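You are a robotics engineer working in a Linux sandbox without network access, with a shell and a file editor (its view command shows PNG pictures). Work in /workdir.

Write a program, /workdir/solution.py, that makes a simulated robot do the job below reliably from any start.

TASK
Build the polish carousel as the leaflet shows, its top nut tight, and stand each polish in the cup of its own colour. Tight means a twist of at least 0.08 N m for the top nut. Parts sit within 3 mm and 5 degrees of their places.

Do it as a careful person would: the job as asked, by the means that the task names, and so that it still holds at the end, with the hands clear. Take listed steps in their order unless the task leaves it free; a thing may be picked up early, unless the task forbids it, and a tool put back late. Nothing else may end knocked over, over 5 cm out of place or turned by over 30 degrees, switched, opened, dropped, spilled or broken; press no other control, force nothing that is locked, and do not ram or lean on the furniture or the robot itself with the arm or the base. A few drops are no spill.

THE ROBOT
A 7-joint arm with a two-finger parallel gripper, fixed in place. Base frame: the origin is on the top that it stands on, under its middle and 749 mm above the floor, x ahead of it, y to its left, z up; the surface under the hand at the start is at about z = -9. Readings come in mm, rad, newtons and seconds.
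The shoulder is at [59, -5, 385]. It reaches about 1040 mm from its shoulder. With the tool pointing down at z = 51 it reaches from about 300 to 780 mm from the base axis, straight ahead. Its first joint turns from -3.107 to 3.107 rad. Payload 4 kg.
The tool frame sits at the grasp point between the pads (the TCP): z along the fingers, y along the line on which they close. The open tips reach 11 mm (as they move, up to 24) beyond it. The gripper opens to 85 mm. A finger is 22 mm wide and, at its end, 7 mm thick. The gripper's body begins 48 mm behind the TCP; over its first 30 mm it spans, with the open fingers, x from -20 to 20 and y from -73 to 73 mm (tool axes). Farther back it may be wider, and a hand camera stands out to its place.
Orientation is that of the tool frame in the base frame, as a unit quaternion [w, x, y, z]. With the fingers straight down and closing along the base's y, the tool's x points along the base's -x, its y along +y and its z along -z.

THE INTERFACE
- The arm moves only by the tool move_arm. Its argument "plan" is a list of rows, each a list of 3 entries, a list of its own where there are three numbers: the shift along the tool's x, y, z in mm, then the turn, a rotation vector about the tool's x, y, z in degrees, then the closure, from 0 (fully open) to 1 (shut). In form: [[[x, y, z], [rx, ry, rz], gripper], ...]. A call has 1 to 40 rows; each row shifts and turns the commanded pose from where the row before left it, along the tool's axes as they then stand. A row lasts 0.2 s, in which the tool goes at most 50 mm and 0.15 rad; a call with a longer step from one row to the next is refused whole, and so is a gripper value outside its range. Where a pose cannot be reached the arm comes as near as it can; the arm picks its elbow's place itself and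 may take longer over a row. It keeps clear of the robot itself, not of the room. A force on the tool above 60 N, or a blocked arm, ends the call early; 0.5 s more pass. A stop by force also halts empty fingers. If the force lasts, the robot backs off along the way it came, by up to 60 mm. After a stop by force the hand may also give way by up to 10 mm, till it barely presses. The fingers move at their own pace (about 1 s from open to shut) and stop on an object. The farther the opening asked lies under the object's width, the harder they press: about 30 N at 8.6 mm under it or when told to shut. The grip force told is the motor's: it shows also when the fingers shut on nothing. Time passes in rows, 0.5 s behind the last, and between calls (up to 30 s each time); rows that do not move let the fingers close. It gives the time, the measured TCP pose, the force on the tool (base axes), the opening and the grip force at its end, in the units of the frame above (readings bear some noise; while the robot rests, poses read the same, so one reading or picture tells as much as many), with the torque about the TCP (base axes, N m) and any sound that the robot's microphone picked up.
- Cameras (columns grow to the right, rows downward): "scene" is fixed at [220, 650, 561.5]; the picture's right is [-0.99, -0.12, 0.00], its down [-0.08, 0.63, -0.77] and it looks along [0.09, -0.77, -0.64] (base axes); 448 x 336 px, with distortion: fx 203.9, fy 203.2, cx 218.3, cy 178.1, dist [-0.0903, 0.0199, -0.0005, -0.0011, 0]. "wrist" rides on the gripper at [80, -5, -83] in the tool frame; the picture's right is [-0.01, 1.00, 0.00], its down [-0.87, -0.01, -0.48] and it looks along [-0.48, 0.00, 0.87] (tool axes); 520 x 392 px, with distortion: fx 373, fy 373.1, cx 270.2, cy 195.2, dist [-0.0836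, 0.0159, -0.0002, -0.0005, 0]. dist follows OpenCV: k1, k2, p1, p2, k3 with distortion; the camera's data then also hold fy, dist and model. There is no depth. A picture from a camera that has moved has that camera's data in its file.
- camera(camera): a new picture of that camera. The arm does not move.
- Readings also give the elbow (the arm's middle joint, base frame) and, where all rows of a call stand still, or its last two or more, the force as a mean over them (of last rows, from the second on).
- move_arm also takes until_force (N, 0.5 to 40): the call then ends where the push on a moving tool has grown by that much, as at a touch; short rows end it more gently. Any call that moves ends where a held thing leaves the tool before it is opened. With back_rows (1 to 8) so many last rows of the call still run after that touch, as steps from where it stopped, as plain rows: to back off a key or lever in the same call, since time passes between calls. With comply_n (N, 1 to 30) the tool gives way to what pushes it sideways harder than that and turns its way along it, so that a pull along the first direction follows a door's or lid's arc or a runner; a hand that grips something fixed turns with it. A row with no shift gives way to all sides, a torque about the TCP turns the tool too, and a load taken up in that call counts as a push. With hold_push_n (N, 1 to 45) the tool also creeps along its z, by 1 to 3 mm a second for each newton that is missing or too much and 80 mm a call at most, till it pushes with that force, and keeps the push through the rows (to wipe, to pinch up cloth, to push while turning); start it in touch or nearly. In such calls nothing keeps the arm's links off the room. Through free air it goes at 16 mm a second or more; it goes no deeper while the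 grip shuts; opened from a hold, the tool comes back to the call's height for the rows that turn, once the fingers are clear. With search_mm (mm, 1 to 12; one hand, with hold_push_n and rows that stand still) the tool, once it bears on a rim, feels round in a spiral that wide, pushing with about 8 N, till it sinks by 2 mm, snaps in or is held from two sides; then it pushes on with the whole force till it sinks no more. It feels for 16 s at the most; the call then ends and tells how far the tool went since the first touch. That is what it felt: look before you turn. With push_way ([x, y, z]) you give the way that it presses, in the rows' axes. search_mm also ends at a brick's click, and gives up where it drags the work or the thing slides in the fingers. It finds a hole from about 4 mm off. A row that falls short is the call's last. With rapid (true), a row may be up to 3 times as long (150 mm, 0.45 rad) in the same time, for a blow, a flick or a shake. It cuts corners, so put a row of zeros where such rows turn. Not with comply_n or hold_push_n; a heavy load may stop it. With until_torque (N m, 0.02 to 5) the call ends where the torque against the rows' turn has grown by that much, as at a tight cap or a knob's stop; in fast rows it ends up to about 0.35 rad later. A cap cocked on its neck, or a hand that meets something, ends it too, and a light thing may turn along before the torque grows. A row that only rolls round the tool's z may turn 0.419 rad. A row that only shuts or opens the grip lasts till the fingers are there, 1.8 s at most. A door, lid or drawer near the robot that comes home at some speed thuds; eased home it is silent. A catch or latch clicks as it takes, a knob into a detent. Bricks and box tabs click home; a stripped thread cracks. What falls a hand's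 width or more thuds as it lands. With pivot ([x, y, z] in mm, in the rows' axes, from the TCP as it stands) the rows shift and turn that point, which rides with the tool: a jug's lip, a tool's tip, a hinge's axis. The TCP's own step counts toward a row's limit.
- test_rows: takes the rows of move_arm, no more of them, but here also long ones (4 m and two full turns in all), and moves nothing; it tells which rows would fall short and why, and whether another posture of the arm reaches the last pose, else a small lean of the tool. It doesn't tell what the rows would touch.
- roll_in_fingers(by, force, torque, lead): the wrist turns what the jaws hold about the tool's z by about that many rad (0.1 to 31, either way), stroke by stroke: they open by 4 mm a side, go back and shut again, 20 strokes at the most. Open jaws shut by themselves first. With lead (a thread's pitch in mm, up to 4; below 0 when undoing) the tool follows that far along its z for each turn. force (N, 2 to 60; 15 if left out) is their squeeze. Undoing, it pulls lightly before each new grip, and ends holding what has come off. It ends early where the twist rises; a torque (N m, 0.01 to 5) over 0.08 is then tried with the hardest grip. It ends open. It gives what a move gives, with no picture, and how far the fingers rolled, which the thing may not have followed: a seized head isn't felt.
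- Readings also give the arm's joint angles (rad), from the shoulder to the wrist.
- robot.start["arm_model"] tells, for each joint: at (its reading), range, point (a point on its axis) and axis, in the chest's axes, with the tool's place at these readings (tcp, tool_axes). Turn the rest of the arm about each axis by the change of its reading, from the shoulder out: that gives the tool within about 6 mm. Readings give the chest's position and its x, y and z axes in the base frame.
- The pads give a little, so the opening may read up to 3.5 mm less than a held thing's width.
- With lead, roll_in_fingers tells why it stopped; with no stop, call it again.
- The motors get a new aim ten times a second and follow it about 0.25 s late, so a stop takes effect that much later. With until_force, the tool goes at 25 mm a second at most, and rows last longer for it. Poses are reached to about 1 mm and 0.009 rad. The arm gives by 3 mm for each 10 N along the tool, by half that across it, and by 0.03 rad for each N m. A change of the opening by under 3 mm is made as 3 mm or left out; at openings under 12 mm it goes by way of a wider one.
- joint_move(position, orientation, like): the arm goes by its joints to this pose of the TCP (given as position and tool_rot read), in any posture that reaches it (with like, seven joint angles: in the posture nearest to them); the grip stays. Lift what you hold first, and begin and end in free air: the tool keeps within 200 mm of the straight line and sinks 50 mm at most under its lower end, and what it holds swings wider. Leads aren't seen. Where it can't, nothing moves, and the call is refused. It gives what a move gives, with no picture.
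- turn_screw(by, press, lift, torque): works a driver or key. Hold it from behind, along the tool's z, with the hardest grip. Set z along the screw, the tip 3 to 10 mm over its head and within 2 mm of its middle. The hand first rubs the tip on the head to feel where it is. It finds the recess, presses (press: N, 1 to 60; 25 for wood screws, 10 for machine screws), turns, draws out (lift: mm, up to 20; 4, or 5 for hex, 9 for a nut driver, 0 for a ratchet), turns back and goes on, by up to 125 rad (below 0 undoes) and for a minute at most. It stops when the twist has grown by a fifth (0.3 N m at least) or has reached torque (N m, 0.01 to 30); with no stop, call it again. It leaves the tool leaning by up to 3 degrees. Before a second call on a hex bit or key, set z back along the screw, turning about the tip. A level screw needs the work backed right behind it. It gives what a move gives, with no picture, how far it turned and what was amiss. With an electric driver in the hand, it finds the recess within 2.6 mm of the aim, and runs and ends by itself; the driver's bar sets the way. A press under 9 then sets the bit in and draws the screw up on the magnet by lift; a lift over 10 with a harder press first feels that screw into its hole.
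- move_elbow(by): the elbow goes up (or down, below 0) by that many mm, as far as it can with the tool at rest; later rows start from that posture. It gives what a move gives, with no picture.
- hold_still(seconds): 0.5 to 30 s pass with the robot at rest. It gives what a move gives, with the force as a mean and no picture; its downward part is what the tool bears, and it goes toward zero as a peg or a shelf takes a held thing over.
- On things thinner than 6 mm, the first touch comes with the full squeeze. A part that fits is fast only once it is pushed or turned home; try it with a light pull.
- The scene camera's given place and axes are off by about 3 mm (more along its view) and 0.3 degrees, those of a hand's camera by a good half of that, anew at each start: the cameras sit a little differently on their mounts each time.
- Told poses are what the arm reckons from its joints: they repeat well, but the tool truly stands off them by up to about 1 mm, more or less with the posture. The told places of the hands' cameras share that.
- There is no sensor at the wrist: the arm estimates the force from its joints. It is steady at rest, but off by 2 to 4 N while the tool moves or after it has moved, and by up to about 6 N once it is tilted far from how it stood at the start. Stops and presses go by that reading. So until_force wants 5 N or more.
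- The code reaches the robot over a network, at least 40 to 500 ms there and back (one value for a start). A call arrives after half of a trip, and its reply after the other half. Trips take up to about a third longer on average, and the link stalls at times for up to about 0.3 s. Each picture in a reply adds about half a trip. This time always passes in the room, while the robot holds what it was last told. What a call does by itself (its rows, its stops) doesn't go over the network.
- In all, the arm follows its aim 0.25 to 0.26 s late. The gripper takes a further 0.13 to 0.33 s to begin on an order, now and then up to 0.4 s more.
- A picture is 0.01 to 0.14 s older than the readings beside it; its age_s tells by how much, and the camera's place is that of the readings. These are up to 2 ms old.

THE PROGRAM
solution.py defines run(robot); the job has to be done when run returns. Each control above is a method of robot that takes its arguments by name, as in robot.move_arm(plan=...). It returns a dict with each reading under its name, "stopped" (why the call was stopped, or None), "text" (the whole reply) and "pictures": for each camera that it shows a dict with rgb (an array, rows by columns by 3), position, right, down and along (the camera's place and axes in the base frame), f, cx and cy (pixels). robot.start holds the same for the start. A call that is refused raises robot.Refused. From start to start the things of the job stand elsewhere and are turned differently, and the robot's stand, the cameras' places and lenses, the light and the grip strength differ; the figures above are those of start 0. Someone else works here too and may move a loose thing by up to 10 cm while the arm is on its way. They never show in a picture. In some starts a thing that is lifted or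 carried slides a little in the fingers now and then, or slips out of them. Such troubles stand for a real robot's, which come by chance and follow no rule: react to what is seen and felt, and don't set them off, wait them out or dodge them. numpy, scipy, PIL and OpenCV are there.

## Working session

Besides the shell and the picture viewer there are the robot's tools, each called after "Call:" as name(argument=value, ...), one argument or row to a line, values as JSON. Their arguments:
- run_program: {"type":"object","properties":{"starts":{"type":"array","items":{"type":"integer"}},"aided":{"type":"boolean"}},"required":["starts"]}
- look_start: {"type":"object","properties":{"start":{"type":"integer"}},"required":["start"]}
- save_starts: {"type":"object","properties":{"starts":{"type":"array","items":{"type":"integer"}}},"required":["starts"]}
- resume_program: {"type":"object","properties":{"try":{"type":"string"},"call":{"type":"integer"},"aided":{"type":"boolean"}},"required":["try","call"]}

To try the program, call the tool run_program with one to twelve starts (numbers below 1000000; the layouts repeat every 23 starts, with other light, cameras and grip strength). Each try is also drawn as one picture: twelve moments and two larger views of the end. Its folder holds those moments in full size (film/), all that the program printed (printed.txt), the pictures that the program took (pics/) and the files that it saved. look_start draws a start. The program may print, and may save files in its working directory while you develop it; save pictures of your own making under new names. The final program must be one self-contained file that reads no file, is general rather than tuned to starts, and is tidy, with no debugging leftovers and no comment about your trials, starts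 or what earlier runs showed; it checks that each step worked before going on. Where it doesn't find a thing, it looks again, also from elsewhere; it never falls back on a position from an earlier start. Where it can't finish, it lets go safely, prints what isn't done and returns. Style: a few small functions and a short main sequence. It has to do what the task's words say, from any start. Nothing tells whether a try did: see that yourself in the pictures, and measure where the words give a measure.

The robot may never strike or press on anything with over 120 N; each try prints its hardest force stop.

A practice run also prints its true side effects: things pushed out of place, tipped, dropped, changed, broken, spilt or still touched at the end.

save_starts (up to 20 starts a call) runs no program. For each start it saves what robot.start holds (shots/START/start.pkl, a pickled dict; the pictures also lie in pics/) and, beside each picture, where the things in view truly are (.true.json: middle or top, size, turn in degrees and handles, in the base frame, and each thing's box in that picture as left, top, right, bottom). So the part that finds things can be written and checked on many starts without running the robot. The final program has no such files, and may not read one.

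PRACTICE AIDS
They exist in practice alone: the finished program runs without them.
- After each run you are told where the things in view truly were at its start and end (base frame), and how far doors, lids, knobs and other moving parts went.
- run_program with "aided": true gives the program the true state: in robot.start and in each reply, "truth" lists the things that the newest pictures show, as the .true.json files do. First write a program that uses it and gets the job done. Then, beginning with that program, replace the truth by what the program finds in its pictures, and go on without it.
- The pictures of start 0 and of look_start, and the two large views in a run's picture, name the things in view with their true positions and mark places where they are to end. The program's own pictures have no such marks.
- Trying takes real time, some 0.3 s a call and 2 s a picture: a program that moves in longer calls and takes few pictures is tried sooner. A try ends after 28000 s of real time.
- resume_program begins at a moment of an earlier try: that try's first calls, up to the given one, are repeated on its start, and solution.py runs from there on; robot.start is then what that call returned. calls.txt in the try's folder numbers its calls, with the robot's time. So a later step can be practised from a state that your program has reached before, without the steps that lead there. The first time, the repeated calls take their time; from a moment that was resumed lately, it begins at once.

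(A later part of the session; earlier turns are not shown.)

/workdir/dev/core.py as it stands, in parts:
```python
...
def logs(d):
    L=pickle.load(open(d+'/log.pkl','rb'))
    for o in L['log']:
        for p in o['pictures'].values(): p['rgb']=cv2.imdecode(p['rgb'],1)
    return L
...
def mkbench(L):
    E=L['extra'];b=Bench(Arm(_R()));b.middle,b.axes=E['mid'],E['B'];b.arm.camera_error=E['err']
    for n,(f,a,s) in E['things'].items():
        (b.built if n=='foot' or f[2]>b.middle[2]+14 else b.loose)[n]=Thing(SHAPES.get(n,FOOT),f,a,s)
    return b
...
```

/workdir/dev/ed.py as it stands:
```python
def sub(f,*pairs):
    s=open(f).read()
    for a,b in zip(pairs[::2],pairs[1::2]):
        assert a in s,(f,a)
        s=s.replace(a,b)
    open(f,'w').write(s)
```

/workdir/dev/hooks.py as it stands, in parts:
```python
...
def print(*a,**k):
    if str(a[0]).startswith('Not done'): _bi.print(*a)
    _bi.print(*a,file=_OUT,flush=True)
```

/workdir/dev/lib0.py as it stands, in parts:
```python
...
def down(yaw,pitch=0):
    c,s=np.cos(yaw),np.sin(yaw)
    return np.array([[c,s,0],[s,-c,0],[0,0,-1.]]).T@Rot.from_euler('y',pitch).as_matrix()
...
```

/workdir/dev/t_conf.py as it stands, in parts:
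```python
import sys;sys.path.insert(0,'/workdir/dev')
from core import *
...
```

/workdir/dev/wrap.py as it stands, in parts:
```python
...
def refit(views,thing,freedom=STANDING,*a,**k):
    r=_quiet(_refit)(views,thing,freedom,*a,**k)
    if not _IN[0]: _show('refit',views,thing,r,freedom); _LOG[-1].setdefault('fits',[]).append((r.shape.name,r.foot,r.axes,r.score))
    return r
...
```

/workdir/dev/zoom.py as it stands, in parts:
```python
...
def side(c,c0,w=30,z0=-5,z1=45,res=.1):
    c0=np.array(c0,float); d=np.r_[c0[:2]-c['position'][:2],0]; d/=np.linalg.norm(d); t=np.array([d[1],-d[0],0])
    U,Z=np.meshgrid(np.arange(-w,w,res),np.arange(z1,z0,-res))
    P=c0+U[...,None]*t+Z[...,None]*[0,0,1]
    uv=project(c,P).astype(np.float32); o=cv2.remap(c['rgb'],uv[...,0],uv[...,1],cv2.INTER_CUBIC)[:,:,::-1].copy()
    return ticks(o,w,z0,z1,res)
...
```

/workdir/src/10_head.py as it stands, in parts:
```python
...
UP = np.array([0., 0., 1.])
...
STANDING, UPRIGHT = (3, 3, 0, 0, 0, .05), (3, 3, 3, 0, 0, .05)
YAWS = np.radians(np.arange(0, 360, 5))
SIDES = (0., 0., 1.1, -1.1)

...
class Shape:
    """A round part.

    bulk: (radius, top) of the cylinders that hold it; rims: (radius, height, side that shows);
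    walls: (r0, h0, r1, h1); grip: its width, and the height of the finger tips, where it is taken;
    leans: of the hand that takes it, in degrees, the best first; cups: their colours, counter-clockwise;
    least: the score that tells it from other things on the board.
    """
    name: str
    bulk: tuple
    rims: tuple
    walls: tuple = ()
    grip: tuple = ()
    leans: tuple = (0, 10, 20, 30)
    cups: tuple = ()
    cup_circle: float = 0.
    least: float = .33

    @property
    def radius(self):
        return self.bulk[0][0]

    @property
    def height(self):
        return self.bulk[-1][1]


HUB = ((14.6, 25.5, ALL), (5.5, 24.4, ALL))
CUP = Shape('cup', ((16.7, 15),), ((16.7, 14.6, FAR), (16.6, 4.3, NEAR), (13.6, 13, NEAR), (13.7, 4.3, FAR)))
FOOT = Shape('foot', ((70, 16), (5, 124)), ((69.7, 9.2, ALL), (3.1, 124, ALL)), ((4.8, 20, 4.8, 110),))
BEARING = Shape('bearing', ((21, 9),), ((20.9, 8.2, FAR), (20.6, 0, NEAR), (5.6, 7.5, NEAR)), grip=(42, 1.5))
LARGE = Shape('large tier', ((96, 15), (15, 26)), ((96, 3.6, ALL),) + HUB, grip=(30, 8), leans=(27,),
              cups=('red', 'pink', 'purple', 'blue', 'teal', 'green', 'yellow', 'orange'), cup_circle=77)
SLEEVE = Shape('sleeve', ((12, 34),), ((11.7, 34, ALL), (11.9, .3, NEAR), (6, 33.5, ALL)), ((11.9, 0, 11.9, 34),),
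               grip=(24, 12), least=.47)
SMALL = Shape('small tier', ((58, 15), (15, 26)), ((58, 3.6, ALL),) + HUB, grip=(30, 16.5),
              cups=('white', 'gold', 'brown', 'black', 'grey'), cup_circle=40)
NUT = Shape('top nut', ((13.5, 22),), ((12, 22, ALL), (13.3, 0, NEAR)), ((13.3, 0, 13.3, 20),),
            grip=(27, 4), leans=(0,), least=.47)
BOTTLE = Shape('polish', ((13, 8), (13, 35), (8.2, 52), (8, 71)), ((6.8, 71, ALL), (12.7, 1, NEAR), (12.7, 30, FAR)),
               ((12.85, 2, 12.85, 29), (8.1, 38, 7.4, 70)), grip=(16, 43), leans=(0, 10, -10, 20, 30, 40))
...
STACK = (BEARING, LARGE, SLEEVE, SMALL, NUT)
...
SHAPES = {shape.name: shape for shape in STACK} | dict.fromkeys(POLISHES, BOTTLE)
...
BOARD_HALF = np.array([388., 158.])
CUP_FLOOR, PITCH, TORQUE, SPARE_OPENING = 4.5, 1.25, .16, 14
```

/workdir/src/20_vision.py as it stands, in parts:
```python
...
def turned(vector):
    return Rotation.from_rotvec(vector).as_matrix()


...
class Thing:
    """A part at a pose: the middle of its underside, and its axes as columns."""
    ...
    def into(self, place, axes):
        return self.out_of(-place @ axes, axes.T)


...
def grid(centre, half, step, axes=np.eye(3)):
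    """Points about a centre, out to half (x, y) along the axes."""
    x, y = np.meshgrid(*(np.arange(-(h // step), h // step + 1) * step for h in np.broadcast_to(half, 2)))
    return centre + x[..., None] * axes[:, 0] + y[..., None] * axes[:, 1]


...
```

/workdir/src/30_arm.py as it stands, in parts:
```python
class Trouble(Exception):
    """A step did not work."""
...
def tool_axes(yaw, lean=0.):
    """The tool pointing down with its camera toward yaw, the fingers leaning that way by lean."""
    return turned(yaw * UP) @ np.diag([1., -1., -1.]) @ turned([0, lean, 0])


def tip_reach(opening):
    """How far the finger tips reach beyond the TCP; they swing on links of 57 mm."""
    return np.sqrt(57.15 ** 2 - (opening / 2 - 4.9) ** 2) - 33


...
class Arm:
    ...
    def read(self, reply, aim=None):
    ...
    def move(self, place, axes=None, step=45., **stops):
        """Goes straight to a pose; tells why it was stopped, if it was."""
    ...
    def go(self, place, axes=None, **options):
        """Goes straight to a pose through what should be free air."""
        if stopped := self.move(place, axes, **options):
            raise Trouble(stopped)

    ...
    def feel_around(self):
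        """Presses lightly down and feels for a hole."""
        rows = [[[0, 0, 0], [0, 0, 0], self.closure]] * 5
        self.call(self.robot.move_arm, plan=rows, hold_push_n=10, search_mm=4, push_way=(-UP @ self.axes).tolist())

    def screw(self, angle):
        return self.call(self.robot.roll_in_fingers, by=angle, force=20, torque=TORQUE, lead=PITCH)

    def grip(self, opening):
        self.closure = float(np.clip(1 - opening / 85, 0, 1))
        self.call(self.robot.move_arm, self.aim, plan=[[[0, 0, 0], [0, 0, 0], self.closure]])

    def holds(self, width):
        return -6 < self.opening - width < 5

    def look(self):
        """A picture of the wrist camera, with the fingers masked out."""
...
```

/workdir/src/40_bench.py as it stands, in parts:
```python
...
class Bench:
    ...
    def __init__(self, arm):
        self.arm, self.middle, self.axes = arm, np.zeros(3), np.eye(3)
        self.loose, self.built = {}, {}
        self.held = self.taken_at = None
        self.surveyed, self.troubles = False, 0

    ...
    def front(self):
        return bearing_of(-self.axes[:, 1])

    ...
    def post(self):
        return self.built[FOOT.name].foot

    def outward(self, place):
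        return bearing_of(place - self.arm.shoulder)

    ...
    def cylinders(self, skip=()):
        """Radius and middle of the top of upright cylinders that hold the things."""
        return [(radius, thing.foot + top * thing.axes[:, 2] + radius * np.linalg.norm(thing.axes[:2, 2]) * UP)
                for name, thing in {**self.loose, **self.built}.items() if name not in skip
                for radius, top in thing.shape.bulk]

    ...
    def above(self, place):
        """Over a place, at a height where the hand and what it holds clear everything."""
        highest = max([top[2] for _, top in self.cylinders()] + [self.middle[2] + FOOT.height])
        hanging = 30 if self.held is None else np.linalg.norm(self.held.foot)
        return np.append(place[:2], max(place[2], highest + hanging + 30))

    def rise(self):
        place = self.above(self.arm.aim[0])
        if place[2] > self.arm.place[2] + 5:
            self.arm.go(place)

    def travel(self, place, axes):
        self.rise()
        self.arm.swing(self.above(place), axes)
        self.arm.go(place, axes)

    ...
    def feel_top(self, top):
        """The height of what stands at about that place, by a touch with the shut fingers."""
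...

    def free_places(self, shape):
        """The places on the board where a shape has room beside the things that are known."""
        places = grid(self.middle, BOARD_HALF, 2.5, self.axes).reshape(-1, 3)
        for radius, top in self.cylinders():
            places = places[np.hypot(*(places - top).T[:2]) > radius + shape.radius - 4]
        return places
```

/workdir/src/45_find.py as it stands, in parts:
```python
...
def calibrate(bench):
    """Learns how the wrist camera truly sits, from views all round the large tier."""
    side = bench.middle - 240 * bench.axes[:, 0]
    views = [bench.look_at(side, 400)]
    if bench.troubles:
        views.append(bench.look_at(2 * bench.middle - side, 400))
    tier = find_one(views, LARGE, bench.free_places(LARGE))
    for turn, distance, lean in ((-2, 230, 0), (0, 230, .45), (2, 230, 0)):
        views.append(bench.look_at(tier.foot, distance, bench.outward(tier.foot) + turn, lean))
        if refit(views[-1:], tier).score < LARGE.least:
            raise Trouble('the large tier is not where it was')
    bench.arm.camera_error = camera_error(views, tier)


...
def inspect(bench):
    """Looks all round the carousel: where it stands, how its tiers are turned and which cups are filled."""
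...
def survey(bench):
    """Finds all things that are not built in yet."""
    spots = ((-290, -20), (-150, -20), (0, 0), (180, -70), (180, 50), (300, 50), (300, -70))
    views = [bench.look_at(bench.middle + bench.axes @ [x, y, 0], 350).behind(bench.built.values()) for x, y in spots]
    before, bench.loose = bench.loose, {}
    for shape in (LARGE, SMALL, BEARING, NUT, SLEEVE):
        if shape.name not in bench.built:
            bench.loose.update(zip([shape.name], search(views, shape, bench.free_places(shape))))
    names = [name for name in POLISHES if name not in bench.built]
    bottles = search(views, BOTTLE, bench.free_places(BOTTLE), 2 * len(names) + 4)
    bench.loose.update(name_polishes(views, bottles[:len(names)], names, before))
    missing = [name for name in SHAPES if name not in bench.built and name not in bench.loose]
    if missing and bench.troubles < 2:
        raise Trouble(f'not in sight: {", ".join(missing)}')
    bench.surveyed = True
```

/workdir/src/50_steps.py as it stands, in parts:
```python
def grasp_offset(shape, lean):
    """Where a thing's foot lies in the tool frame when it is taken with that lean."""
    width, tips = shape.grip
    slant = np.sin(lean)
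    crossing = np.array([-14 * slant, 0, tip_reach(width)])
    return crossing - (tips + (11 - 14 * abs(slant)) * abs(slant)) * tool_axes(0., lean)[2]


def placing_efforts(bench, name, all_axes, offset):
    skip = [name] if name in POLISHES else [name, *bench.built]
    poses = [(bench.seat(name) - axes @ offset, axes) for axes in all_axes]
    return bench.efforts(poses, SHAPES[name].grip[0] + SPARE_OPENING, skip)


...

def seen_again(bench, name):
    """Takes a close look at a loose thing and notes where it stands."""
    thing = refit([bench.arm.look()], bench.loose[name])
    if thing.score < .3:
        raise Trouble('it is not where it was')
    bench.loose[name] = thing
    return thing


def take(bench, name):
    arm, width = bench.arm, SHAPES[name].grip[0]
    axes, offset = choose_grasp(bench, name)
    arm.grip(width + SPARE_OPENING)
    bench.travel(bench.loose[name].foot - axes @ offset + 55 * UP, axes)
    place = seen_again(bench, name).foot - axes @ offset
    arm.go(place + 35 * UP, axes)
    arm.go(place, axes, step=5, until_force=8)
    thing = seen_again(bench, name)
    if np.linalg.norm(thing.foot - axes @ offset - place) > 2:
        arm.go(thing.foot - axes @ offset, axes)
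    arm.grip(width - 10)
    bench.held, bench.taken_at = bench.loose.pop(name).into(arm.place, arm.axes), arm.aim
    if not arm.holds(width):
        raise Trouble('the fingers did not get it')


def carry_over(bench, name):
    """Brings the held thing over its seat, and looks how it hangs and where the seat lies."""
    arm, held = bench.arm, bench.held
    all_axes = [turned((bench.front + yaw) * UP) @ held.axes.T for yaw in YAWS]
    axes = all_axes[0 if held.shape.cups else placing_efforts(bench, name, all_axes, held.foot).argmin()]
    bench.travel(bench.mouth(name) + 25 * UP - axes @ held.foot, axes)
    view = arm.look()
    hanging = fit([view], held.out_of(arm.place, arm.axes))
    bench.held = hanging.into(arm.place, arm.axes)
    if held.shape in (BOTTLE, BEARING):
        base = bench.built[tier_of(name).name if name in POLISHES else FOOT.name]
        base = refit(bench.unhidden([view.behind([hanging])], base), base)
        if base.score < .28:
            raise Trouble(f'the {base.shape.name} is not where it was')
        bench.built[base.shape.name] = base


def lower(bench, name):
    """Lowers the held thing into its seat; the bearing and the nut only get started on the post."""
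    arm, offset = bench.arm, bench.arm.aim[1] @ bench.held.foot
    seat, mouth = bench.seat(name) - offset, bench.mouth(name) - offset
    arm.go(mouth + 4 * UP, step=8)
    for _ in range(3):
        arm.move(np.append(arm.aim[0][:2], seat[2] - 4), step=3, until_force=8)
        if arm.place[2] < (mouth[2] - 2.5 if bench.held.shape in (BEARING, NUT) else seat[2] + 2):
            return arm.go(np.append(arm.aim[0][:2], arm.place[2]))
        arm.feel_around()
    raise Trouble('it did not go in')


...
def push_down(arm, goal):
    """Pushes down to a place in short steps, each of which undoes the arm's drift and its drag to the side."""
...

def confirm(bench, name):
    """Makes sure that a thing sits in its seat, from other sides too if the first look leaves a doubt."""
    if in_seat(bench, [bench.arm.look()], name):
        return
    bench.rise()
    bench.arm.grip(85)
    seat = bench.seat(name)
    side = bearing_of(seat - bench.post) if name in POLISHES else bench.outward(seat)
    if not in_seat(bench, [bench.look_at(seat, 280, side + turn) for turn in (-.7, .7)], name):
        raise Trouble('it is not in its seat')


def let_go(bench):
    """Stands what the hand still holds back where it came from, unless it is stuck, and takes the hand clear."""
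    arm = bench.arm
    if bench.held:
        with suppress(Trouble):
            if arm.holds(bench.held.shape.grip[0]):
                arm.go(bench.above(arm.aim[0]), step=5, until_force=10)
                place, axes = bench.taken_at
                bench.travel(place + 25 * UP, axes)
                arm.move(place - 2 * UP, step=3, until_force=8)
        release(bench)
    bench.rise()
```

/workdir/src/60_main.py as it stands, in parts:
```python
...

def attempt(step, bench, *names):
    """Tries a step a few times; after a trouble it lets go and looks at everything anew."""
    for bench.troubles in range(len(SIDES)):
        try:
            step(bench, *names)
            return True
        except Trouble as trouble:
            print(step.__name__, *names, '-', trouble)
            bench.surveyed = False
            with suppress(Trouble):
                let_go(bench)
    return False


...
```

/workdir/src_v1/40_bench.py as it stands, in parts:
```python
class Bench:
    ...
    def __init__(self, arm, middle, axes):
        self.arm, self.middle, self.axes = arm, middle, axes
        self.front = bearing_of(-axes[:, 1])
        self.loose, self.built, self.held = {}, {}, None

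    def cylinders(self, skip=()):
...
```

View /workdir/runs/018_start109/film.png

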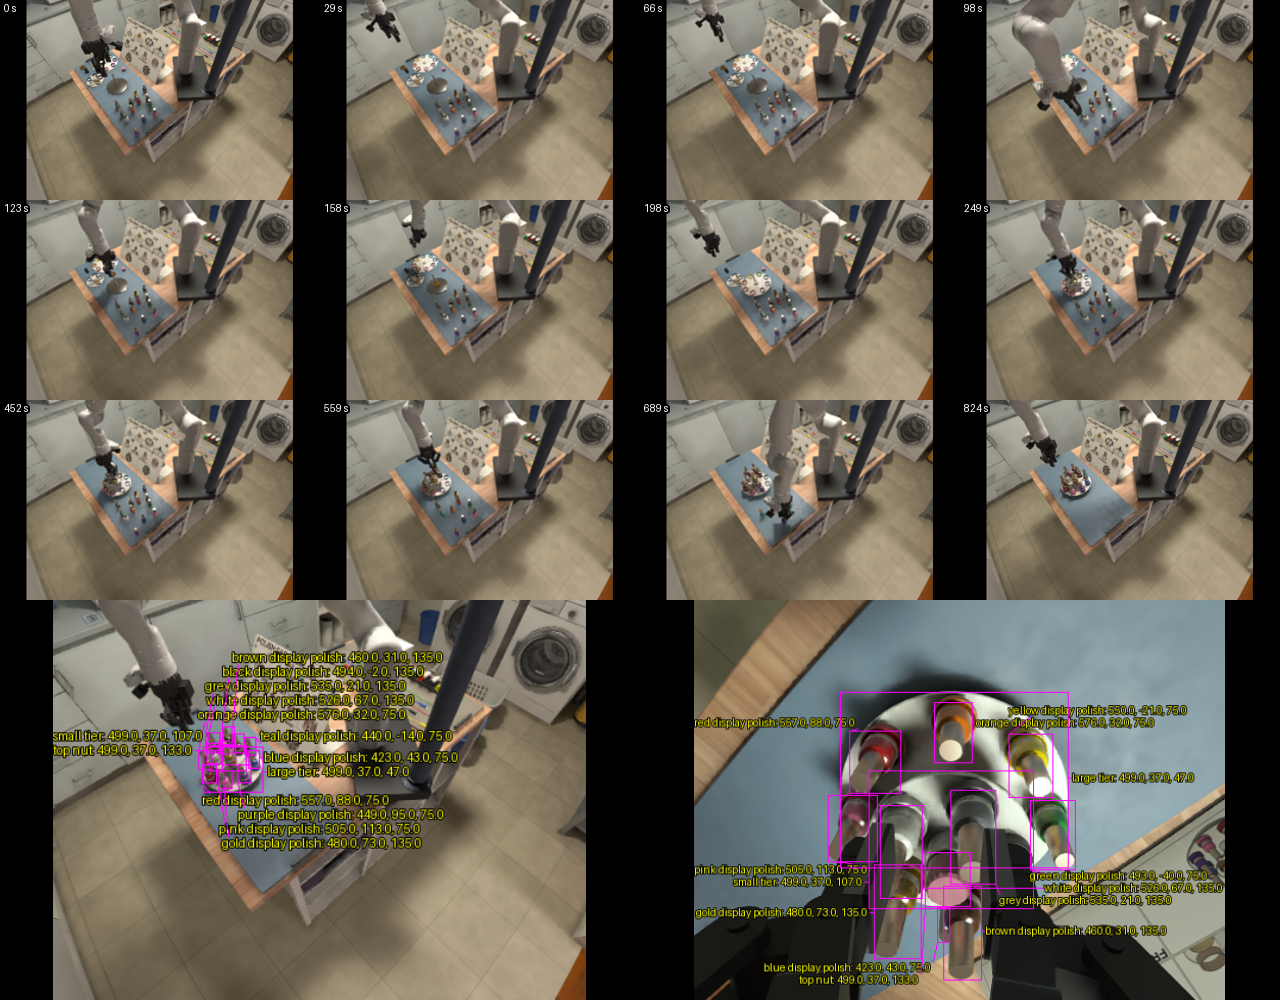

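```bash
cd /workdir; python - <<'E'
import sys;sys.path.insert(0,'/workdir/dev')
from ed import sub
sub('src/10_head.py',"SIDES = (0., 0., 1.1, -1.1)","SIDES = (0., 0., 1.1, -1.1, 0.)")
sub('src/45_find.py',"refit(views[-1:], tier).score","refit(views[-1:], tier, UPRIGHT).score",
"if missing and bench.troubles < 2:","if missing and not before:")
sub('src/40_bench.py',"        self.loose, self.built = {}, {}\n        self.held = self.taken_at = None\n","        self.loose, self.built, self.held = {}, {}, None\n")
s=open('src/40_bench.py').read()
s=s[:s.index('    def free_places')]+'''    def room(self, places):
        """How far each place is from the things that are known."""
        return np.min([np.hypot(*(places - top).T[:2]) - radius for radius, top in self.cylinders()], 0)

    def free_places(self, shape):
        places = grid(self.middle, BOARD_HALF, 2.5, self.axes).reshape(-1, 3)
        return places[self.room(places) > shape.radius - 4]

    def spare_place(self, shape):
        """A place on the board with room all round it, well within reach."""
        places = grid(self.middle, BOARD_HALF - max(shape.radius, 50), 5, self.axes).reshape(-1, 3)
        room = np.clip(self.room(places) - shape.radius, 1e-3, 130)
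        return places[np.argmax(np.log(room) - abs(np.hypot(*(places - self.arm.shoulder).T[:2]) - 480) / 400)]
'''
open('src/40_bench.py','w').write(s)
s=open('src/50_steps.py').read()
a,b=s.index('def placing_efforts'),s.index('def seen_again')
s=s[:a]+'''def placings(bench, name, held, goal):
    """The tool's axes that stand a held thing upright at a goal, and the effort of each; tiers face the front."""
    yaws = YAWS[:1] if held.shape.cups else YAWS
    all_axes = [turned((bench.front + yaw) * UP) @ held.axes.T for yaw in yaws]
    skip = [name] if held.shape is BOTTLE or goal[2] == bench.middle[2] else [name, *bench.built]
    return all_axes, bench.efforts([(goal - axes @ held.foot, axes) for axes in all_axes], held.shape.opening, skip)


def choose_grasp(bench, name, goal):
    """The tool's pose that suits best for both taking a thing and standing it at a goal, if there is one."""
    thing, options = bench.loose[name], []
    for rank, poses in enumerate(grasps(thing)):
        placing = placings(bench, name, thing.into(*poses[0]), goal)[1].min()
        for pose, taking in zip(poses, bench.efforts(poses, thing.shape.opening, [name])):
            if thing.shape.cups:
                placing = placings(bench, name, thing.into(*pose), goal)[1].min()
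            if max(taking, placing) < 10:
                options.append((taking + placing + .4 * rank, pose))
    return min(options, key=lambda option: option[0])[1] if options else None


'''+s[b:]
s=s.replace('''def placings(''','''def grasps(thing):
    """The tool's poses for taking a thing, in groups that hold it alike, the best group first."""
    for lean in np.radians(thing.shape.leans):
        all_axes = [tool_axes(yaw, lean) for yaw in YAWS]
        yield [(thing.foot - axes @ grasp_offset(thing.shape, lean), axes) for axes in all_axes]


def placings(''',1)
a,b=s.index('def take'),s.index('    view = arm.look()\n    hanging')
s=s[:a]+'''def take(bench, name, grasp):
    if grasp is None:
        raise Trouble('there is no room to take it')
    arm, shape, (place, axes) = bench.arm, SHAPES[name], grasp
    offset = place - bench.loose[name].foot
    arm.grip(shape.opening)
    bench.travel(place + 55 * UP, axes)
    place = seen_again(bench, name).foot + offset
    arm.go(place + 35 * UP, axes)
    arm.go(place, axes, step=5, until_force=8)
    if np.linalg.norm(seen_again(bench, name).foot + offset - place) > 2:
        arm.go(bench.loose[name].foot + offset, axes)
    arm.grip(shape.width - 10)
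    bench.held = bench.loose.pop(name).into(arm.place, arm.axes)
    if not arm.holds(shape.width):
        raise Trouble('the fingers did not get it')


def carry_over(bench, name):
    """Brings the held thing over its seat, and looks how it hangs and where the seat lies."""
    arm, held = bench.arm, bench.held
    all_axes, efforts = placings(bench, name, held, bench.seat(name))
    axes = all_axes[efforts.argmin()]
    bench.travel(bench.mouth(name) + 25 * UP - axes @ held.foot, axes)
'''+s[b:]
a,b=s.index('def lower'),s.index('def confirm')
s=s[:a]+'''def push_down(arm, goal, limit):
    """Pushes down to a place in short steps, each of which undoes the arm's drift and its drag to the side."""
    resting = arm.force
    for _ in range(40):
        force, left = arm.force - resting, arm.place[2] - goal[2]
        if left < 0 or force[2] > limit:
            break
        aside = (goal - arm.place + .5 * force) * [.8, .8, 0]
        if arm.move(arm.aim[0] + aside - min(left + 2, 4) * UP, step=4.5):
            break


def lower(bench, name):
    """Lowers the held thing into its seat; the bearing and the nut only get started on the post."""
    arm, shape, offset = bench.arm, bench.held.shape, bench.arm.aim[1] @ bench.held.foot
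    seat, mouth = bench.seat(name) - offset, bench.mouth(name) - offset
    inside = mouth[2] - (2.5 if shape in (BEARING, NUT) else 6 if shape is BOTTLE else 16)
    arm.go(mouth + 10 * UP, step=8)
    for _ in range(6):
        height = arm.place[2]
        arm.move(np.append(arm.aim[0][:2], seat[2] - 4), step=3, until_force=8)
        if arm.place[2] < inside:
            break
        if arm.place[2] > height - 2:
            arm.feel_around()
    else:
        raise Trouble('it did not go in')
    if shape in (LARGE, SLEEVE, SMALL):
        push_down(arm, np.append(arm.place[:2], seat[2] + 2), 20)
    arm.go(np.append(arm.aim[0][:2], arm.place[2]))


def release(bench):
    arm, shape, bench.held = bench.arm, bench.held.shape, None
    arm.grip(max(shape.opening, arm.opening + 8))
    arm.go(arm.aim[0] + 55 * UP, step=15)


def set_down(bench):
    """Stands the held thing on a free part of the board."""
    arm, held, place = bench.arm, bench.held, bench.spare_place(bench.held.shape)
    all_axes, efforts = placings(bench, None, held, place)
    axes = all_axes[efforts.argmin()]
    bench.travel(place + 20 * UP - axes @ held.foot, axes)
    arm.move(place - 4 * UP - axes @ held.foot, step=3, until_force=8)
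    release(bench)
    return Thing(held.shape, place, axes @ held.axes)


def push_home(bench, shape):
    """Pushes a tight part down the post with the finger tips, one on each side of the post.

    Flat tips start it square; low down the hand leans, so that the post passes the palm.
    """
    arm, home = bench.arm, bench.seat(shape.name) + shape.height * UP
    start = bench.mouth(shape.name) + (shape.height + 2) * UP
    halfway = np.maximum(home, bench.mouth(shape.name) - 55 * UP)
    bench.travel(start + tip_reach(17) * UP, tool_axes(bench.outward(home)))
    arm.grip(17)
    for lean, corner, goal in [(0, 0, halfway)] + [(.55, -10, home)] * int(halfway[2] > home[2]):
        axes = tool_axes(bench.outward(home), lean)
        tips = axes @ [corner, 0, tip_reach(17)]
        arm.go(start - tips, axes)
        push_down(arm, goal - tips + .6 * UP, 48)
        left = arm.place[2] + tips[2] - home[2]
        start = home + (left + 6) * UP
        arm.go(start - tips, axes, step=6)
    if left > 2:
        raise Trouble('it did not go home')


def tighten(bench):
    """Screws the nut down the post until it is tight, and feels that it is all the way down."""
    arm, seat = bench.arm, bench.seat(NUT.name)
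    axes = tool_axes(bench.outward(seat))
    arm.grip(NUT.opening)
    bench.travel(seat + 6 * UP - axes @ grasp_offset(NUT, 0.), axes)
    arm.grip(NUT.width - 10)
    stops = (arm.screw(angle) for angle in (16, 12, 12, 4)) if arm.holds(NUT.width) else ()
    tight = 'torque asked' in next(filter(None, stops), '')
    if tight:
        arm.grip(NUT.width - 10)
        arm.go(arm.aim[0], arm.aim[1] @ turned(.08 * UP))
    arm.grip(NUT.opening)
    if not tight or abs(bench.feel_top(seat + NUT.height * UP) - seat[2] - NUT.height) > 2:
        raise Trouble('it is not tight on its seat')


'''+s[b:]
s=s[:s.index('def let_go')]+'''def let_go(bench):
    """Sets down what the hand still holds, or leaves it where it sticks, and takes the hand clear."""
    if bench.held and bench.arm.holds(bench.held.shape.width):
        with suppress(Trouble):
            bench.arm.go(bench.above(bench.arm.aim[0]), step=5, until_force=10)
            set_down(bench)
    if bench.held:
        release(bench)
    bench.rise()
'''
s=s.replace('''    width, tips = shape.grip
    slant = np.sin(lean)
    crossing = np.array([-14 * slant, 0, tip_reach(width)])
    return crossing - (tips +''','''    slant = np.sin(lean)
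    crossing = np.array([-14 * slant, 0, tip_reach(shape.width)])
    return crossing - (shape.tips +''')
open('src/50_steps.py','w').write(s)
import re
s=open('src/10_head.py').read()
s=re.sub(r'grip=\(([\d.]+), ([\d.]+)\)',r'width=\1, tips=\2',s)
s=s.replace("    grip: tuple = ()\n","    width: float = 0.\n    tips: float = 0.\n").replace("grip: its width, and the height of the finger tips, where it is taken;","width: where it is taken; tips: the height of the finger tips there;")
s=s.replace('''        return self.bulk[-1][1]
''','''        return self.bulk[-1][1]

    @property
    def opening(self):
        return self.width + 14
''').replace("CUP_FLOOR, PITCH, TORQUE, SPARE_OPENING = 4.5, 1.25, .16, 14","CUP_FLOOR, PITCH, TORQUE = 4.5, 1.25, .16")
open('src/10_head.py','w').write(s)
s=open('src/60_main.py').read()
s='''

def fetch(bench, name):
    """Takes a loose thing to its seat, by way of a spare place if no grasp suits both ends."""
    grasp = choose_grasp(bench, name, bench.seat(name))
    if grasp is None:
        take(bench, name, choose_grasp(bench, name, bench.spare_place(SHAPES[name])))
        bench.loose[name] = set_down(bench)
        grasp = choose_grasp(bench, name, bench.seat(name))
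    take(bench, name, grasp)
    carry_over(bench, name)
    lower(bench, name)
    if name == NUT.name:
        bench.arm.screw(3)
    release(bench)


def build_in(bench, name):
    """Brings a thing to its seat, makes it fast and checks that it sits there."""
    if not bench.surveyed:
        inspect(bench)
        survey(bench)
    shape, was_loose = SHAPES[name], name in bench.loose
    if was_loose:
        fetch(bench, name)
    if shape is NUT:
        tighten(bench)
        inspect(bench)
    elif shape is BEARING or shape in STACK and not was_loose:
        push_home(bench, shape)
        inspect(bench)
    confirm(bench, name)


'''+s[s.index('def attempt'):]
open('src/60_main.py','w').write(s)
E
sh mk.sh; cat > dev/t_feas.py <<'E'
import sys;sys.path.insert(0,'/workdir/dev')
from core import *
b=mkbench(logs('runs/024_start105'));t=time.time()
print(choose_grasp(b,'pink',b.seat('pink')),time.time()-t);sp=b.spare_place(BOTTLE);print(sp,choose_grasp(b,'pink',sp))
b.loose['large tier']=Thing(LARGE,b.spare_place(LARGE),np.eye(3));b.built={'foot':b.built['foot']};print(b.loose['large tier'].foot,choose_grasp(b,'large tier',b.seat('large tier')))
E
python dev/t_feas.py
```

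```text
None 0.58909010887146
[532.07  88.97   8.76] (array([473.92, 644.21,  78.14]), array([[ 0.54,  0.82,  0.2 ],
       [ 0.77, -0.57,  0.28],
       [ 0.34,  0.  , -0.94]]))
[539.94  34.31   8.76] (array([535.94,  31.5 ,  42.47]), array([[ 0.73,  0.57,  0.37],
       [ 0.51, -0.82,  0.26],
       [ 0.45,  0.  , -0.89]]))
```

Call:
run_program(
  starts=[111,112,113,114,115,116,117,118],
  aided=true,
)

```text
start 111: the program ran to its end; ended at 1135 s after 491 calls; force stops 0; side effects: none; picture: runs/025_start111/film.png
truly, at the start (base frame, mm): bronze bearing middle [16.0, -783.0, 14.0], turned -5.0 degrees; spacer sleeve middle [68.0, -747.0, 27.0], turned -150.0 degrees; red display polish middle [304.0, -377.0, 45.0], turned -69.0 degrees; orange display polish middle [382.0, -250.0, 45.0], turned -68.0 degrees; yellow display polish middle [208.0, -223.0, 45.0], turned -143.0 degrees; green display polish middle [417.0, -272.0, 45.0], turned 100.0 degrees; teal display polish middle [275.0, -238.0, 45.0], turned -157.0 degrees; blue display polish middle [238.0, -267.0, 45.0], turned 173.0 degrees; purple display polish middle [335.0, -416.0, 45.0], turned 54.0 degrees; pink display polish middle [343.0, -288.0, 45.0], turned -96.0 degrees; large tier middle [-51.0, -651.0, 23.0], turned 76.0 degrees; white display polish middle [232.0, -334.0, 45.0], turned 5.0 degrees; grey display polish middle [161.0, -253.0, 45.0], turned -47.0 degrees; black display polish middle [355.0, -353.0, 45.0], turned -166.0 degrees; brown display polish middle [333.0, -168.0, 45.0], turned 29.0 degrees; gold display polish middle [399.0, -334.0, 45.0], turned -156.0 degrees
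truly, at the end (base frame, mm): red display polish middle [214.0, -521.0, 75.0], turned -51.0 degrees; orange display polish middle [163.0, -551.0, 75.0], turned -112.0 degrees; yellow display polish middle [105.0, -536.0, 75.0], turned 144.0 degrees; green display polish middle [77.0, -484.0, 75.0], turned -38.0 degrees; teal display polish middle [92.0, -428.0, 75.0], turned 36.0 degrees; blue display polish middle [143.0, -399.0, 75.0], turned 35.0 degrees; purple display polish middle [200.0, -413.0, 75.0], turned 162.0 degrees; pink display polish middle [230.0, -464.0, 75.0], turned -42.0 degrees; large tier middle [153.0, -475.0, 48.0], turned 53.0 degrees; white display polish middle [186.0, -496.0, 135.0], turned 14.0 degrees; grey display polish middle [142.0, -513.0, 135.0], turned -85.0 degrees; black display polish middle [113.0, -475.0, 135.0], turned 87.0 degrees; brown display polish middle [140.0, -437.0, 135.0], turned -1.0 degrees; gold display polish middle [185.0, -450.0, 135.0], turned 113.0 degrees; small tier middle [153.0, -475.0, 108.0], turned 56.0 degrees; top nut middle [153.0, -475.0, 133.0], turned 102.0 degrees

start 112: the program ran to its end; ended at 2066 s after 1148 calls; force stops 0; side effects: none; picture: runs/025_start112/film.png
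truly, at the start (base frame, mm): spacer sleeve middle [772.0, -14.0, 21.0], turned -145.0 degrees; red display polish middle [393.0, 187.0, 39.0], turned 7.0 degrees; orange display polish middle [413.0, 258.0, 39.0], turned 180.0 degrees; yellow display polish middle [301.0, 203.0, 39.0], turned -179.0 degrees; green display polish middle [317.0, 164.0, 39.0], turned -49.0 degrees; teal display polish middle [262.0, 322.0, 39.0], turned -67.0 degrees; blue display polish middle [339.0, 345.0, 39.0], turned 148.0 degrees; purple display polish middle [364.0, 236.0, 39.0], turned 116.0 degrees; pink display polish middle [356.0, 390.0, 39.0], turned -102.0 degrees; large tier middle [665.0, -135.0, 17.0], turned 158.0 degrees; white display polish middle [309.0, 258.0, 39.0], turned -21.0 degrees; grey display polish middle [501.0, 276.0, 39.0], turned 88.0 degrees; black display polish middle [444.0, 306.0, 39.0], turned 167.0 degrees; brown display polish middle [429.0, 350.0, 39.0], turned 10.0 degrees; gold display polish middle [356.0, 306.0, 39.0], turned 144.0 degrees; small tier middle [690.0, 40.0, 17.0], turned 158.0 degrees
truly, at the end (base frame, mm): red display polish middle [572.0, 146.0, 69.0], turned 19.0 degrees; orange display polish middle [595.0, 93.0, 69.0], turned 148.0 degrees; yellow display polish middle [573.0, 37.0, 69.0], turned 94.0 degrees; green display polish middle [519.0, 13.0, 69.0], turned 134.0 degrees; teal display polish middle [464.0, 35.0, 69.0], turned 101.0 degrees; blue display polish middle [440.0, 89.0, 69.0], turned 99.0 degrees; purple display polish middle [463.0, 144.0, 69.0], turned -150.0 degrees; pink display polish middle [517.0, 167.0, 69.0], turned -67.0 degrees; large tier middle [518.0, 91.0, 42.0], turned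 136.0 degrees; white display polish middle [542.0, 121.0, 129.0], turned -37.0 degrees; grey display polish middle [451.0, 224.0, 17.0], turned 136.0 degrees; black display polish middle [516.0, 50.0, 129.0], turned -167.0 degrees; brown display polish middle [382.0, 315.0, 17.0], turned -57.0 degrees; gold display polish middle [495.0, 124.0, 129.0], turned 35.0 degrees; small tier middle [517.0, 90.0, 102.0], turned 141.0 degrees; top nut middle [518.0, 91.0, 127.0], turned -163.0 degrees
#283 carry_over brown: stopped in row 5: the held thing left the tool; the commanded pose is now the measured one
#324 confirm brown: it is not in its seat
#363 confirm brown: it is not in its seat
#402 confirm brown: it is not in its seat
#441 confirm brown: it is not in its seat
#500 carry_over grey: stopped in row 4: the held thing left the tool; the commanded pose is now the measured one
#541 confirm grey: it is not in its seat
#580 confirm grey: it is not in its seat
#619 confirm grey: it is not in its seat
#658 confirm grey: it is not in its seat
#859 confirm brown: it is not in its seat
solution.py:286: RuntimeWarning: Mean of empty slice
  gaps -= np.nanmean(gaps, (0, 1))
#890 survey: not in sight: brown, grey
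#921 survey: not in sight: white, black
#952 survey: not in sight: brown, grey
#983 survey: not in sight: brown, grey
#1014 survey: not in sight: brown, grey
#1045 survey: not in sight: brown, grey
#1076 survey: not in sight: brown, grey
#1107 survey: not in sight: brown, grey
#1138 survey: not in sight: brown, grey
Not done: brown, grey.
#283 carry_over brown heard thud

start 113: the program ran to its end; ended at 976 s after 488 calls; force stops 0; side effects: none; picture: runs/025_start113/film.png
truly, at the start (base frame, mm): bronze bearing middle [577.0, -144.0, 8.0], turned 157.0 degrees; spacer sleeve middle [591.0, -69.0, 21.0], turned -149.0 degrees; red display polish middle [488.0, 557.0, 39.0], turned -59.0 degrees; orange display polish middle [607.0, 367.0, 39.0], turned 82.0 degrees; yellow display polish middle [470.0, 393.0, 39.0], turned -23.0 degrees; green display polish middle [634.0, 560.0, 39.0], turned -155.0 degrees; teal display polish middle [560.0, 370.0, 39.0], turned 33.0 degrees; blue display polish middle [658.0, 474.0, 39.0], turned 107.0 degrees; purple display polish middle [546.0, 508.0, 39.0], turned 114.0 degrees; pink display polish middle [617.0, 417.0, 39.0], turned 63.0 degrees; large tier middle [425.0, -37.0, 17.0], turned 109.0 degrees; white display polish middle [570.0, 432.0, 39.0], turned -56.0 degrees; grey display polish middle [426.0, 404.0, 39.0], turned -109.0 degrees; black display polish middle [469.0, 436.0, 39.0], turned -44.0 degrees; brown display polish middle [448.0, 467.0, 39.0], turned 82.0 degrees; gold display polish middle [490.0, 514.0, 39.0], turned -96.0 degrees
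truly, at the end (base frame, mm): red display polish middle [577.0, 218.0, 69.0], turned 105.0 degrees; orange display polish middle [551.0, 165.0, 69.0], turned -4.0 degrees; yellow display polish middle [495.0, 144.0, 69.0], turned -164.0 degrees; green display polish middle [443.0, 170.0, 69.0], turned -158.0 degrees; teal display polish middle [424.0, 226.0, 69.0], turned 173.0 degrees; blue display polish middle [449.0, 279.0, 69.0], turned 19.0 degrees; purple display polish middle [505.0, 299.0, 69.0], turned -24.0 degrees; pink display polish middle [558.0, 273.0, 69.0], turned -159.0 degrees; large tier middle [500.0, 222.0, 42.0], turned 87.0 degrees; white display polish middle [540.0, 221.0, 129.0], turned -59.0 degrees; grey display polish middle [513.0, 184.0, 129.0], turned 152.0 degrees; black display polish middle [468.0, 198.0, 129.0], turned -57.0 degrees; brown display polish middle [468.0, 245.0, 129.0], turned -31.0 degrees; gold display polish middle [513.0, 259.0, 129.0], turned -79.0 degrees; small tier middle [501.0, 222.0, 102.0], turned 90.0 degrees; top nut middle [500.0, 222.0, 127.0], turned 118.0 degrees

start 114: the program ran to its end; ended at 1211 s after 489 calls; force stops 0; side effects: none; picture: runs/025_start114/film.png
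truly, at the start (base frame, mm): bronze bearing middle [592.0, -113.0, 16.0], turned 32.0 degrees; spacer sleeve middle [594.0, -61.0, 28.0], turned -55.0 degrees; red display polish middle [460.0, 424.0, 47.0], turned 174.0 degrees; orange display polish middle [595.0, 489.0, 47.0], turned -153.0 degrees; yellow display polish middle [689.0, 563.0, 47.0], turned 128.0 degrees; green display polish middle [524.0, 392.0, 47.0], turned -4.0 degrees; teal display polish middle [597.0, 422.0, 47.0], turned 37.0 degrees; blue display polish middle [622.0, 384.0, 47.0], turned 30.0 degrees; purple display polish middle [530.0, 501.0, 47.0], turned 12.0 degrees; pink display polish middle [515.0, 561.0, 47.0], turned 69.0 degrees; large tier middle [446.0, -15.0, 24.0], turned 108.0 degrees; white display polish middle [450.0, 476.0, 47.0], turned 25.0 degrees; grey display polish middle [660.0, 424.0, 47.0], turned 88.0 degrees; black display polish middle [504.0, 450.0, 47.0], turned -140.0 degrees; brown display polish middle [652.0, 497.0, 47.0], turned -146.0 degrees; gold display polish middle [575.0, 553.0, 47.0], turned 145.0 degrees
truly, at the end (base frame, mm): red display polish middle [602.0, 233.0, 77.0], turned 126.0 degrees; orange display polish middle [574.0, 181.0, 77.0], turned -66.0 degrees; yellow display polish middle [517.0, 165.0, 77.0], turned 171.0 degrees; green display polish middle [466.0, 194.0, 77.0], turned -15.0 degrees; teal display polish middle [449.0, 250.0, 77.0], turned -10.0 degrees; blue display polish middle [478.0, 302.0, 77.0], turned -97.0 degrees; purple display polish middle [536.0, 318.0, 77.0], turned -129.0 degrees; pink display polish middle [586.0, 289.0, 77.0], turned -88.0 degrees; large tier middle [526.0, 242.0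, 49.0], turned 83.0 degrees; white display polish middle [567.0, 240.0, 137.0], turned -2.0 degrees; grey display polish middle [536.0, 203.0, 137.0], turned 156.0 degrees; black display polish middle [492.0, 220.0, 137.0], turned -143.0 degrees; brown display polish middle [496.0, 267.0, 137.0], turned 150.0 degrees; gold display polish middle [541.0, 279.0, 137.0], turned -149.0 degrees; small tier middle [526.0, 242.0, 109.0], turned 87.0 degrees; top nut middle [526.0, 242.0, 134.0], turned 116.0 degrees

start 115: the program ran to its end; ended at 1593 s after 772 calls; force stops 0; side effects: none; picture: runs/025_start115/film.png
truly, at the start (base frame, mm): bronze bearing middle [829.0, -35.0, 13.0], turned -33.0 degrees; spacer sleeve middle [775.0, 12.0, 26.0], turned 27.0 degrees; red display polish middle [420.0, 388.0, 44.0], turned -51.0 degrees; orange display polish middle [366.0, 323.0, 44.0], turned -100.0 degrees; yellow display polish middle [291.0, 290.0, 44.0], turned -49.0 degrees; green display polish middle [440.0, 313.0, 44.0], turned -172.0 degrees; teal display polish middle [494.0, 310.0, 44.0], turned 127.0 degrees; blue display polish middle [338.0, 237.0, 44.0], turned -91.0 degrees; purple display polish middle [265.0, 203.0, 44.0], turned 5.0 degrees; pink display polish middle [378.0, 192.0, 44.0], turned -154.0 degrees; large tier middle [684.0, -102.0, 22.0], turned 161.0 degrees; white display polish middle [341.0, 403.0, 44.0], turned -43.0 degrees; grey display polish middle [312.0, 357.0, 44.0], turned 7.0 degrees; black display polish middle [296.0, 174.0, 44.0], turned -80.0 degrees; brown display polish middle [397.0, 260.0, 44.0], turned -9.0 degrees; gold display polish middle [275.0, 325.0, 44.0], turned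 4.0 degrees
truly, at the end (base frame, mm): red display polish middle [582.0, 171.0, 74.0], turned -53.0 degrees; orange display polish middle [330.0, 279.0, 22.0], turned -39.0 degrees; yellow display polish middle [581.0, 62.0, 74.0], turned -148.0 degrees; green display polish middle [526.0, 39.0, 74.0], turned 55.0 degrees; teal display polish middle [472.0, 62.0, 74.0], turned -40.0 degrees; blue display polish middle [449.0, 118.0, 74.0], turned -132.0 degrees; purple display polish middle [474.0, 172.0, 74.0], turned 94.0 degrees; pink display polish middle [528.0, 194.0, 74.0], turned -95.0 degrees; large tier middle [527.0, 117.0, 47.0], turned 135.0 degrees; white display polish middle [550.0, 149.0, 134.0], turned -77.0 degrees; grey display polish middle [564.0, 104.0, 134.0], turned -68.0 degrees; black display polish middle [525.0, 77.0, 134.0], turned 23.0 degrees; brown display polish middle [488.0, 106.0, 134.0], turned -27.0 degrees; gold display polish middle [504.0, 151.0, 134.0], turned -119.0 degrees; small tier middle [527.0, 117.0, 107.0], turned 142.0 degrees; top nut middle [527.0, 117.0, 132.0], turned -168.0 degrees
#471 carry_over orange: stopped in row 4: the held thing left the tool; the commanded pose is now the measured one
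#504 survey: not in sight: pink
#535 survey: not in sight: pink
#566 survey: not in sight: pink
#597 survey: not in sight: pink
#638 survey: not in sight: pink
#669 survey: not in sight: pink
#700 survey: not in sight: pink
#731 survey: not in sight: pink
#762 survey: not in sight: pink
Not done: pink.

start 116: the program ran to its end; ended at 1008 s after 487 calls; force stops 0; side effects: none; picture: runs/025_start116/film.png
truly, at the start (base frame, mm): bronze bearing middle [834.0, 27.0, 9.0], turned 158.0 degrees; spacer sleeve middle [798.0, 87.0, 21.0], turned 100.0 degrees; red display polish middle [214.0, 329.0, 40.0], turned 47.0 degrees; orange display polish middle [341.0, 325.0, 40.0], turned -26.0 degrees; yellow display polish middle [245.0, 235.0, 40.0], turned 101.0 degrees; green display polish middle [441.0, 354.0, 40.0], turned 75.0 degrees; teal display polish middle [409.0, 394.0, 40.0], turned -154.0 degrees; blue display polish middle [392.0, 315.0, 40.0], turned 77.0 degrees; purple display polish middle [290.0, 370.0, 40.0], turned -169.0 degrees; pink display polish middle [351.0, 424.0, 40.0], turned -147.0 degrees; large tier middle [671.0, -34.0, 17.0], turned 167.0 degrees; white display polish middle [346.0, 223.0, 40.0], turned 130.0 degrees; grey display polish middle [266.0, 316.0, 40.0], turned -36.0 degrees; black display polish middle [263.0, 192.0, 40.0], turned 51.0 degrees; brown display polish middle [306.0, 251.0, 40.0], turned -60.0 degrees; gold display polish middle [309.0, 469.0, 40.0], turned 28.0 degrees
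truly, at the end (base frame, mm): red display polish middle [546.0, 223.0, 70.0], turned 28.0 degrees; orange display polish middle [570.0, 169.0, 70.0], turned -70.0 degrees; yellow display polish middle [548.0, 114.0, 70.0], turned 7.0 degrees; green display polish middle [495.0, 90.0, 70.0], turned -58.0 degrees; teal display polish middle [440.0, 112.0, 70.0], turned -157.0 degrees; blue display polish middle [416.0, 165.0, 70.0], turned 46.0 degrees; purple display polish middle [437.0, 219.0, 70.0], turned -87.0 degrees; pink display polish middle [490.0, 245.0, 70.0], turned -109.0 degrees; large tier middle [492.0, 167.0, 42.0], turned 137.0 degrees; white display polish middle [513.0, 200.0, 130.0], turned 157.0 degrees; grey display polish middle [532.0, 158.0, 130.0], turned -96.0 degrees; black display polish middle [494.0, 127.0, 130.0], turned 85.0 degrees; brown display polish middle [454.0, 152.0, 130.0], turned -74.0 degrees; gold display polish middle [467.0, 198.0, 130.0], turned -63.0 degrees; small tier middle [492.0, 167.0, 102.0], turned 148.0 degrees; top nut middle [492.0, 167.0, 127.0], turned -157.0 degrees

start 117: the program ran to its end; ended at 1061 s after 528 calls; force stops 0; side effects: none; picture: runs/025_start117/film.png
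truly, at the start (base frame, mm): bronze bearing middle [849.0, -55.0, 8.0], turned 167.0 degrees; spacer sleeve middle [777.0, -1.0, 21.0], turned 16.0 degrees; red display polish middle [398.0, 355.0, 39.0], turned -87.0 degrees; orange display polish middle [360.0, 421.0, 39.0], turned 152.0 degrees; yellow display polish middle [330.0, 320.0, 39.0], turned -2.0 degrees; green display polish middle [434.0, 330.0, 39.0], turned 116.0 degrees; teal display polish middle [284.0, 187.0, 39.0], turned -30.0 degrees; blue display polish middle [325.0, 140.0, 39.0], turned 16.0 degrees; purple display polish middle [481.0, 273.0, 39.0], turned -146.0 degrees; pink display polish middle [318.0, 267.0, 39.0], turned -114.0 degrees; large tier middle [681.0, -115.0, 17.0], turned 161.0 degrees; white display polish middle [444.0, 255.0, 39.0], turned 43.0 degrees; grey display polish middle [379.0, 188.0, 39.0], turned 55.0 degrees; black display polish middle [370.0, 274.0, 39.0], turned -164.0 degrees; brown display polish middle [365.0, 230.0, 39.0], turned 114.0 degrees; gold display polish middle [233.0, 293.0, 39.0], turned -6.0 degrees
truly, at the end (base frame, mm): red display polish middle [574.0, 161.0, 69.0], turned -37.0 degrees; orange display polish middle [600.0, 108.0, 69.0], turned 106.0 degrees; yellow display polish middle [581.0, 53.0, 69.0], turned -95.0 degrees; green display polish middle [529.0, 25.0, 69.0], turned -12.0 degrees; teal display polish middle [472.0, 44.0, 69.0], turned 161.0 degrees; blue display polish middle [446.0, 98.0, 69.0], turned 66.0 degrees; purple display polish middle [464.0, 153.0, 69.0], turned -37.0 degrees; pink display polish middle [517.0, 179.0, 69.0], turned -65.0 degrees; large tier middle [523.0, 103.0, 42.0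], turned 139.0 degrees; white display polish middle [547.0, 135.0, 129.0], turned 35.0 degrees; grey display polish middle [562.0, 90.0, 129.0], turned 154.0 degrees; black display polish middle [521.0, 64.0, 129.0], turned 91.0 degrees; brown display polish middle [484.0, 93.0, 129.0], turned 65.0 degrees; gold display polish middle [502.0, 137.0, 129.0], turned -105.0 degrees; small tier middle [523.0, 103.0, 102.0], turned 142.0 degrees; top nut middle [523.0, 103.0, 127.0], turned -167.0 degrees
#156 take sleeve: it is not where it was
#70 slid bearing [ 2.6 -0.4  3.6] tilt 0
#74 lower bearing spiral

start 118: the program ran to its end; ended at 1090 s after 547 calls; force stops 0; side effects: none; picture: runs/025_start118/film.png
truly, at the start (base frame, mm): bronze bearing middle [796.0, -204.0, 14.0], turned -30.0 degrees; spacer sleeve middle [776.0, -124.0, 27.0], turned 97.0 degrees; red display polish middle [433.0, 296.0, 45.0], turned -83.0 degrees; orange display polish middle [293.0, 270.0, 45.0], turned 177.0 degrees; yellow display polish middle [507.0, 218.0, 45.0], turned -168.0 degrees; green display polish middle [408.0, 227.0, 45.0], turned 155.0 degrees; teal display polish middle [389.0, 102.0, 45.0], turned 177.0 degrees; blue display polish middle [385.0, 274.0, 45.0], turned 171.0 degrees; purple display polish middle [299.0, 170.0, 45.0], turned -54.0 degrees; pink display polish middle [422.0, 335.0, 45.0], turned 19.0 degrees; large tier middle [640.0, -225.0, 23.0], turned 150.0 degrees; white display polish middle [460.0, 189.0, 45.0], turned 56.0 degrees; grey display polish middle [377.0, 152.0, 45.0], turned 76.0 degrees; black display polish middle [360.0, 228.0, 45.0], turned 8.0 degrees; brown display polish middle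 [342.0, 91.0, 45.0], turned 178.0 degrees; gold display polish middle [510.0, 255.0, 45.0], turned 130.0 degrees
truly, at the end (base frame, mm): red display polish middle [586.0, 67.0, 75.0], turned -125.0 degrees; orange display polish middle [603.0, 11.0, 75.0], turned 119.0 degrees; yellow display polish middle [576.0, -42.0, 75.0], turned 113.0 degrees; green display polish middle [518.0, -58.0, 75.0], turned 22.0 degrees; teal display polish middle [467.0, -29.0, 75.0], turned 22.0 degrees; blue display polish middle [449.0, 27.0, 75.0], turned 126.0 degrees; purple display polish middle [478.0, 80.0, 75.0], turned 42.0 degrees; pink display polish middle [534.0, 96.0, 75.0], turned 58.0 degrees; large tier middle [527.0, 19.0, 48.0], turned 129.0 degrees; white display polish middle [554.0, 49.0, 135.0], turned 50.0 degrees; grey display polish middle [563.0, 2.0, 135.0], turned -5.0 degrees; black display polish middle [521.0, -19.0, 135.0], turned -102.0 degrees; brown display polish middle [486.0, 13.0, 135.0], turned 175.0 degrees; gold display polish middle [508.0, 56.0, 135.0], turned 18.0 degrees; small tier middle [526.0, 19.0, 108.0], turned 136.0 degrees; top nut middle [526.0, 19.0, 133.0], turned -174.0 degrees
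#102 push_home: stopped in row 4: the held thing left the tool; the commanded pose is now the measured one
```

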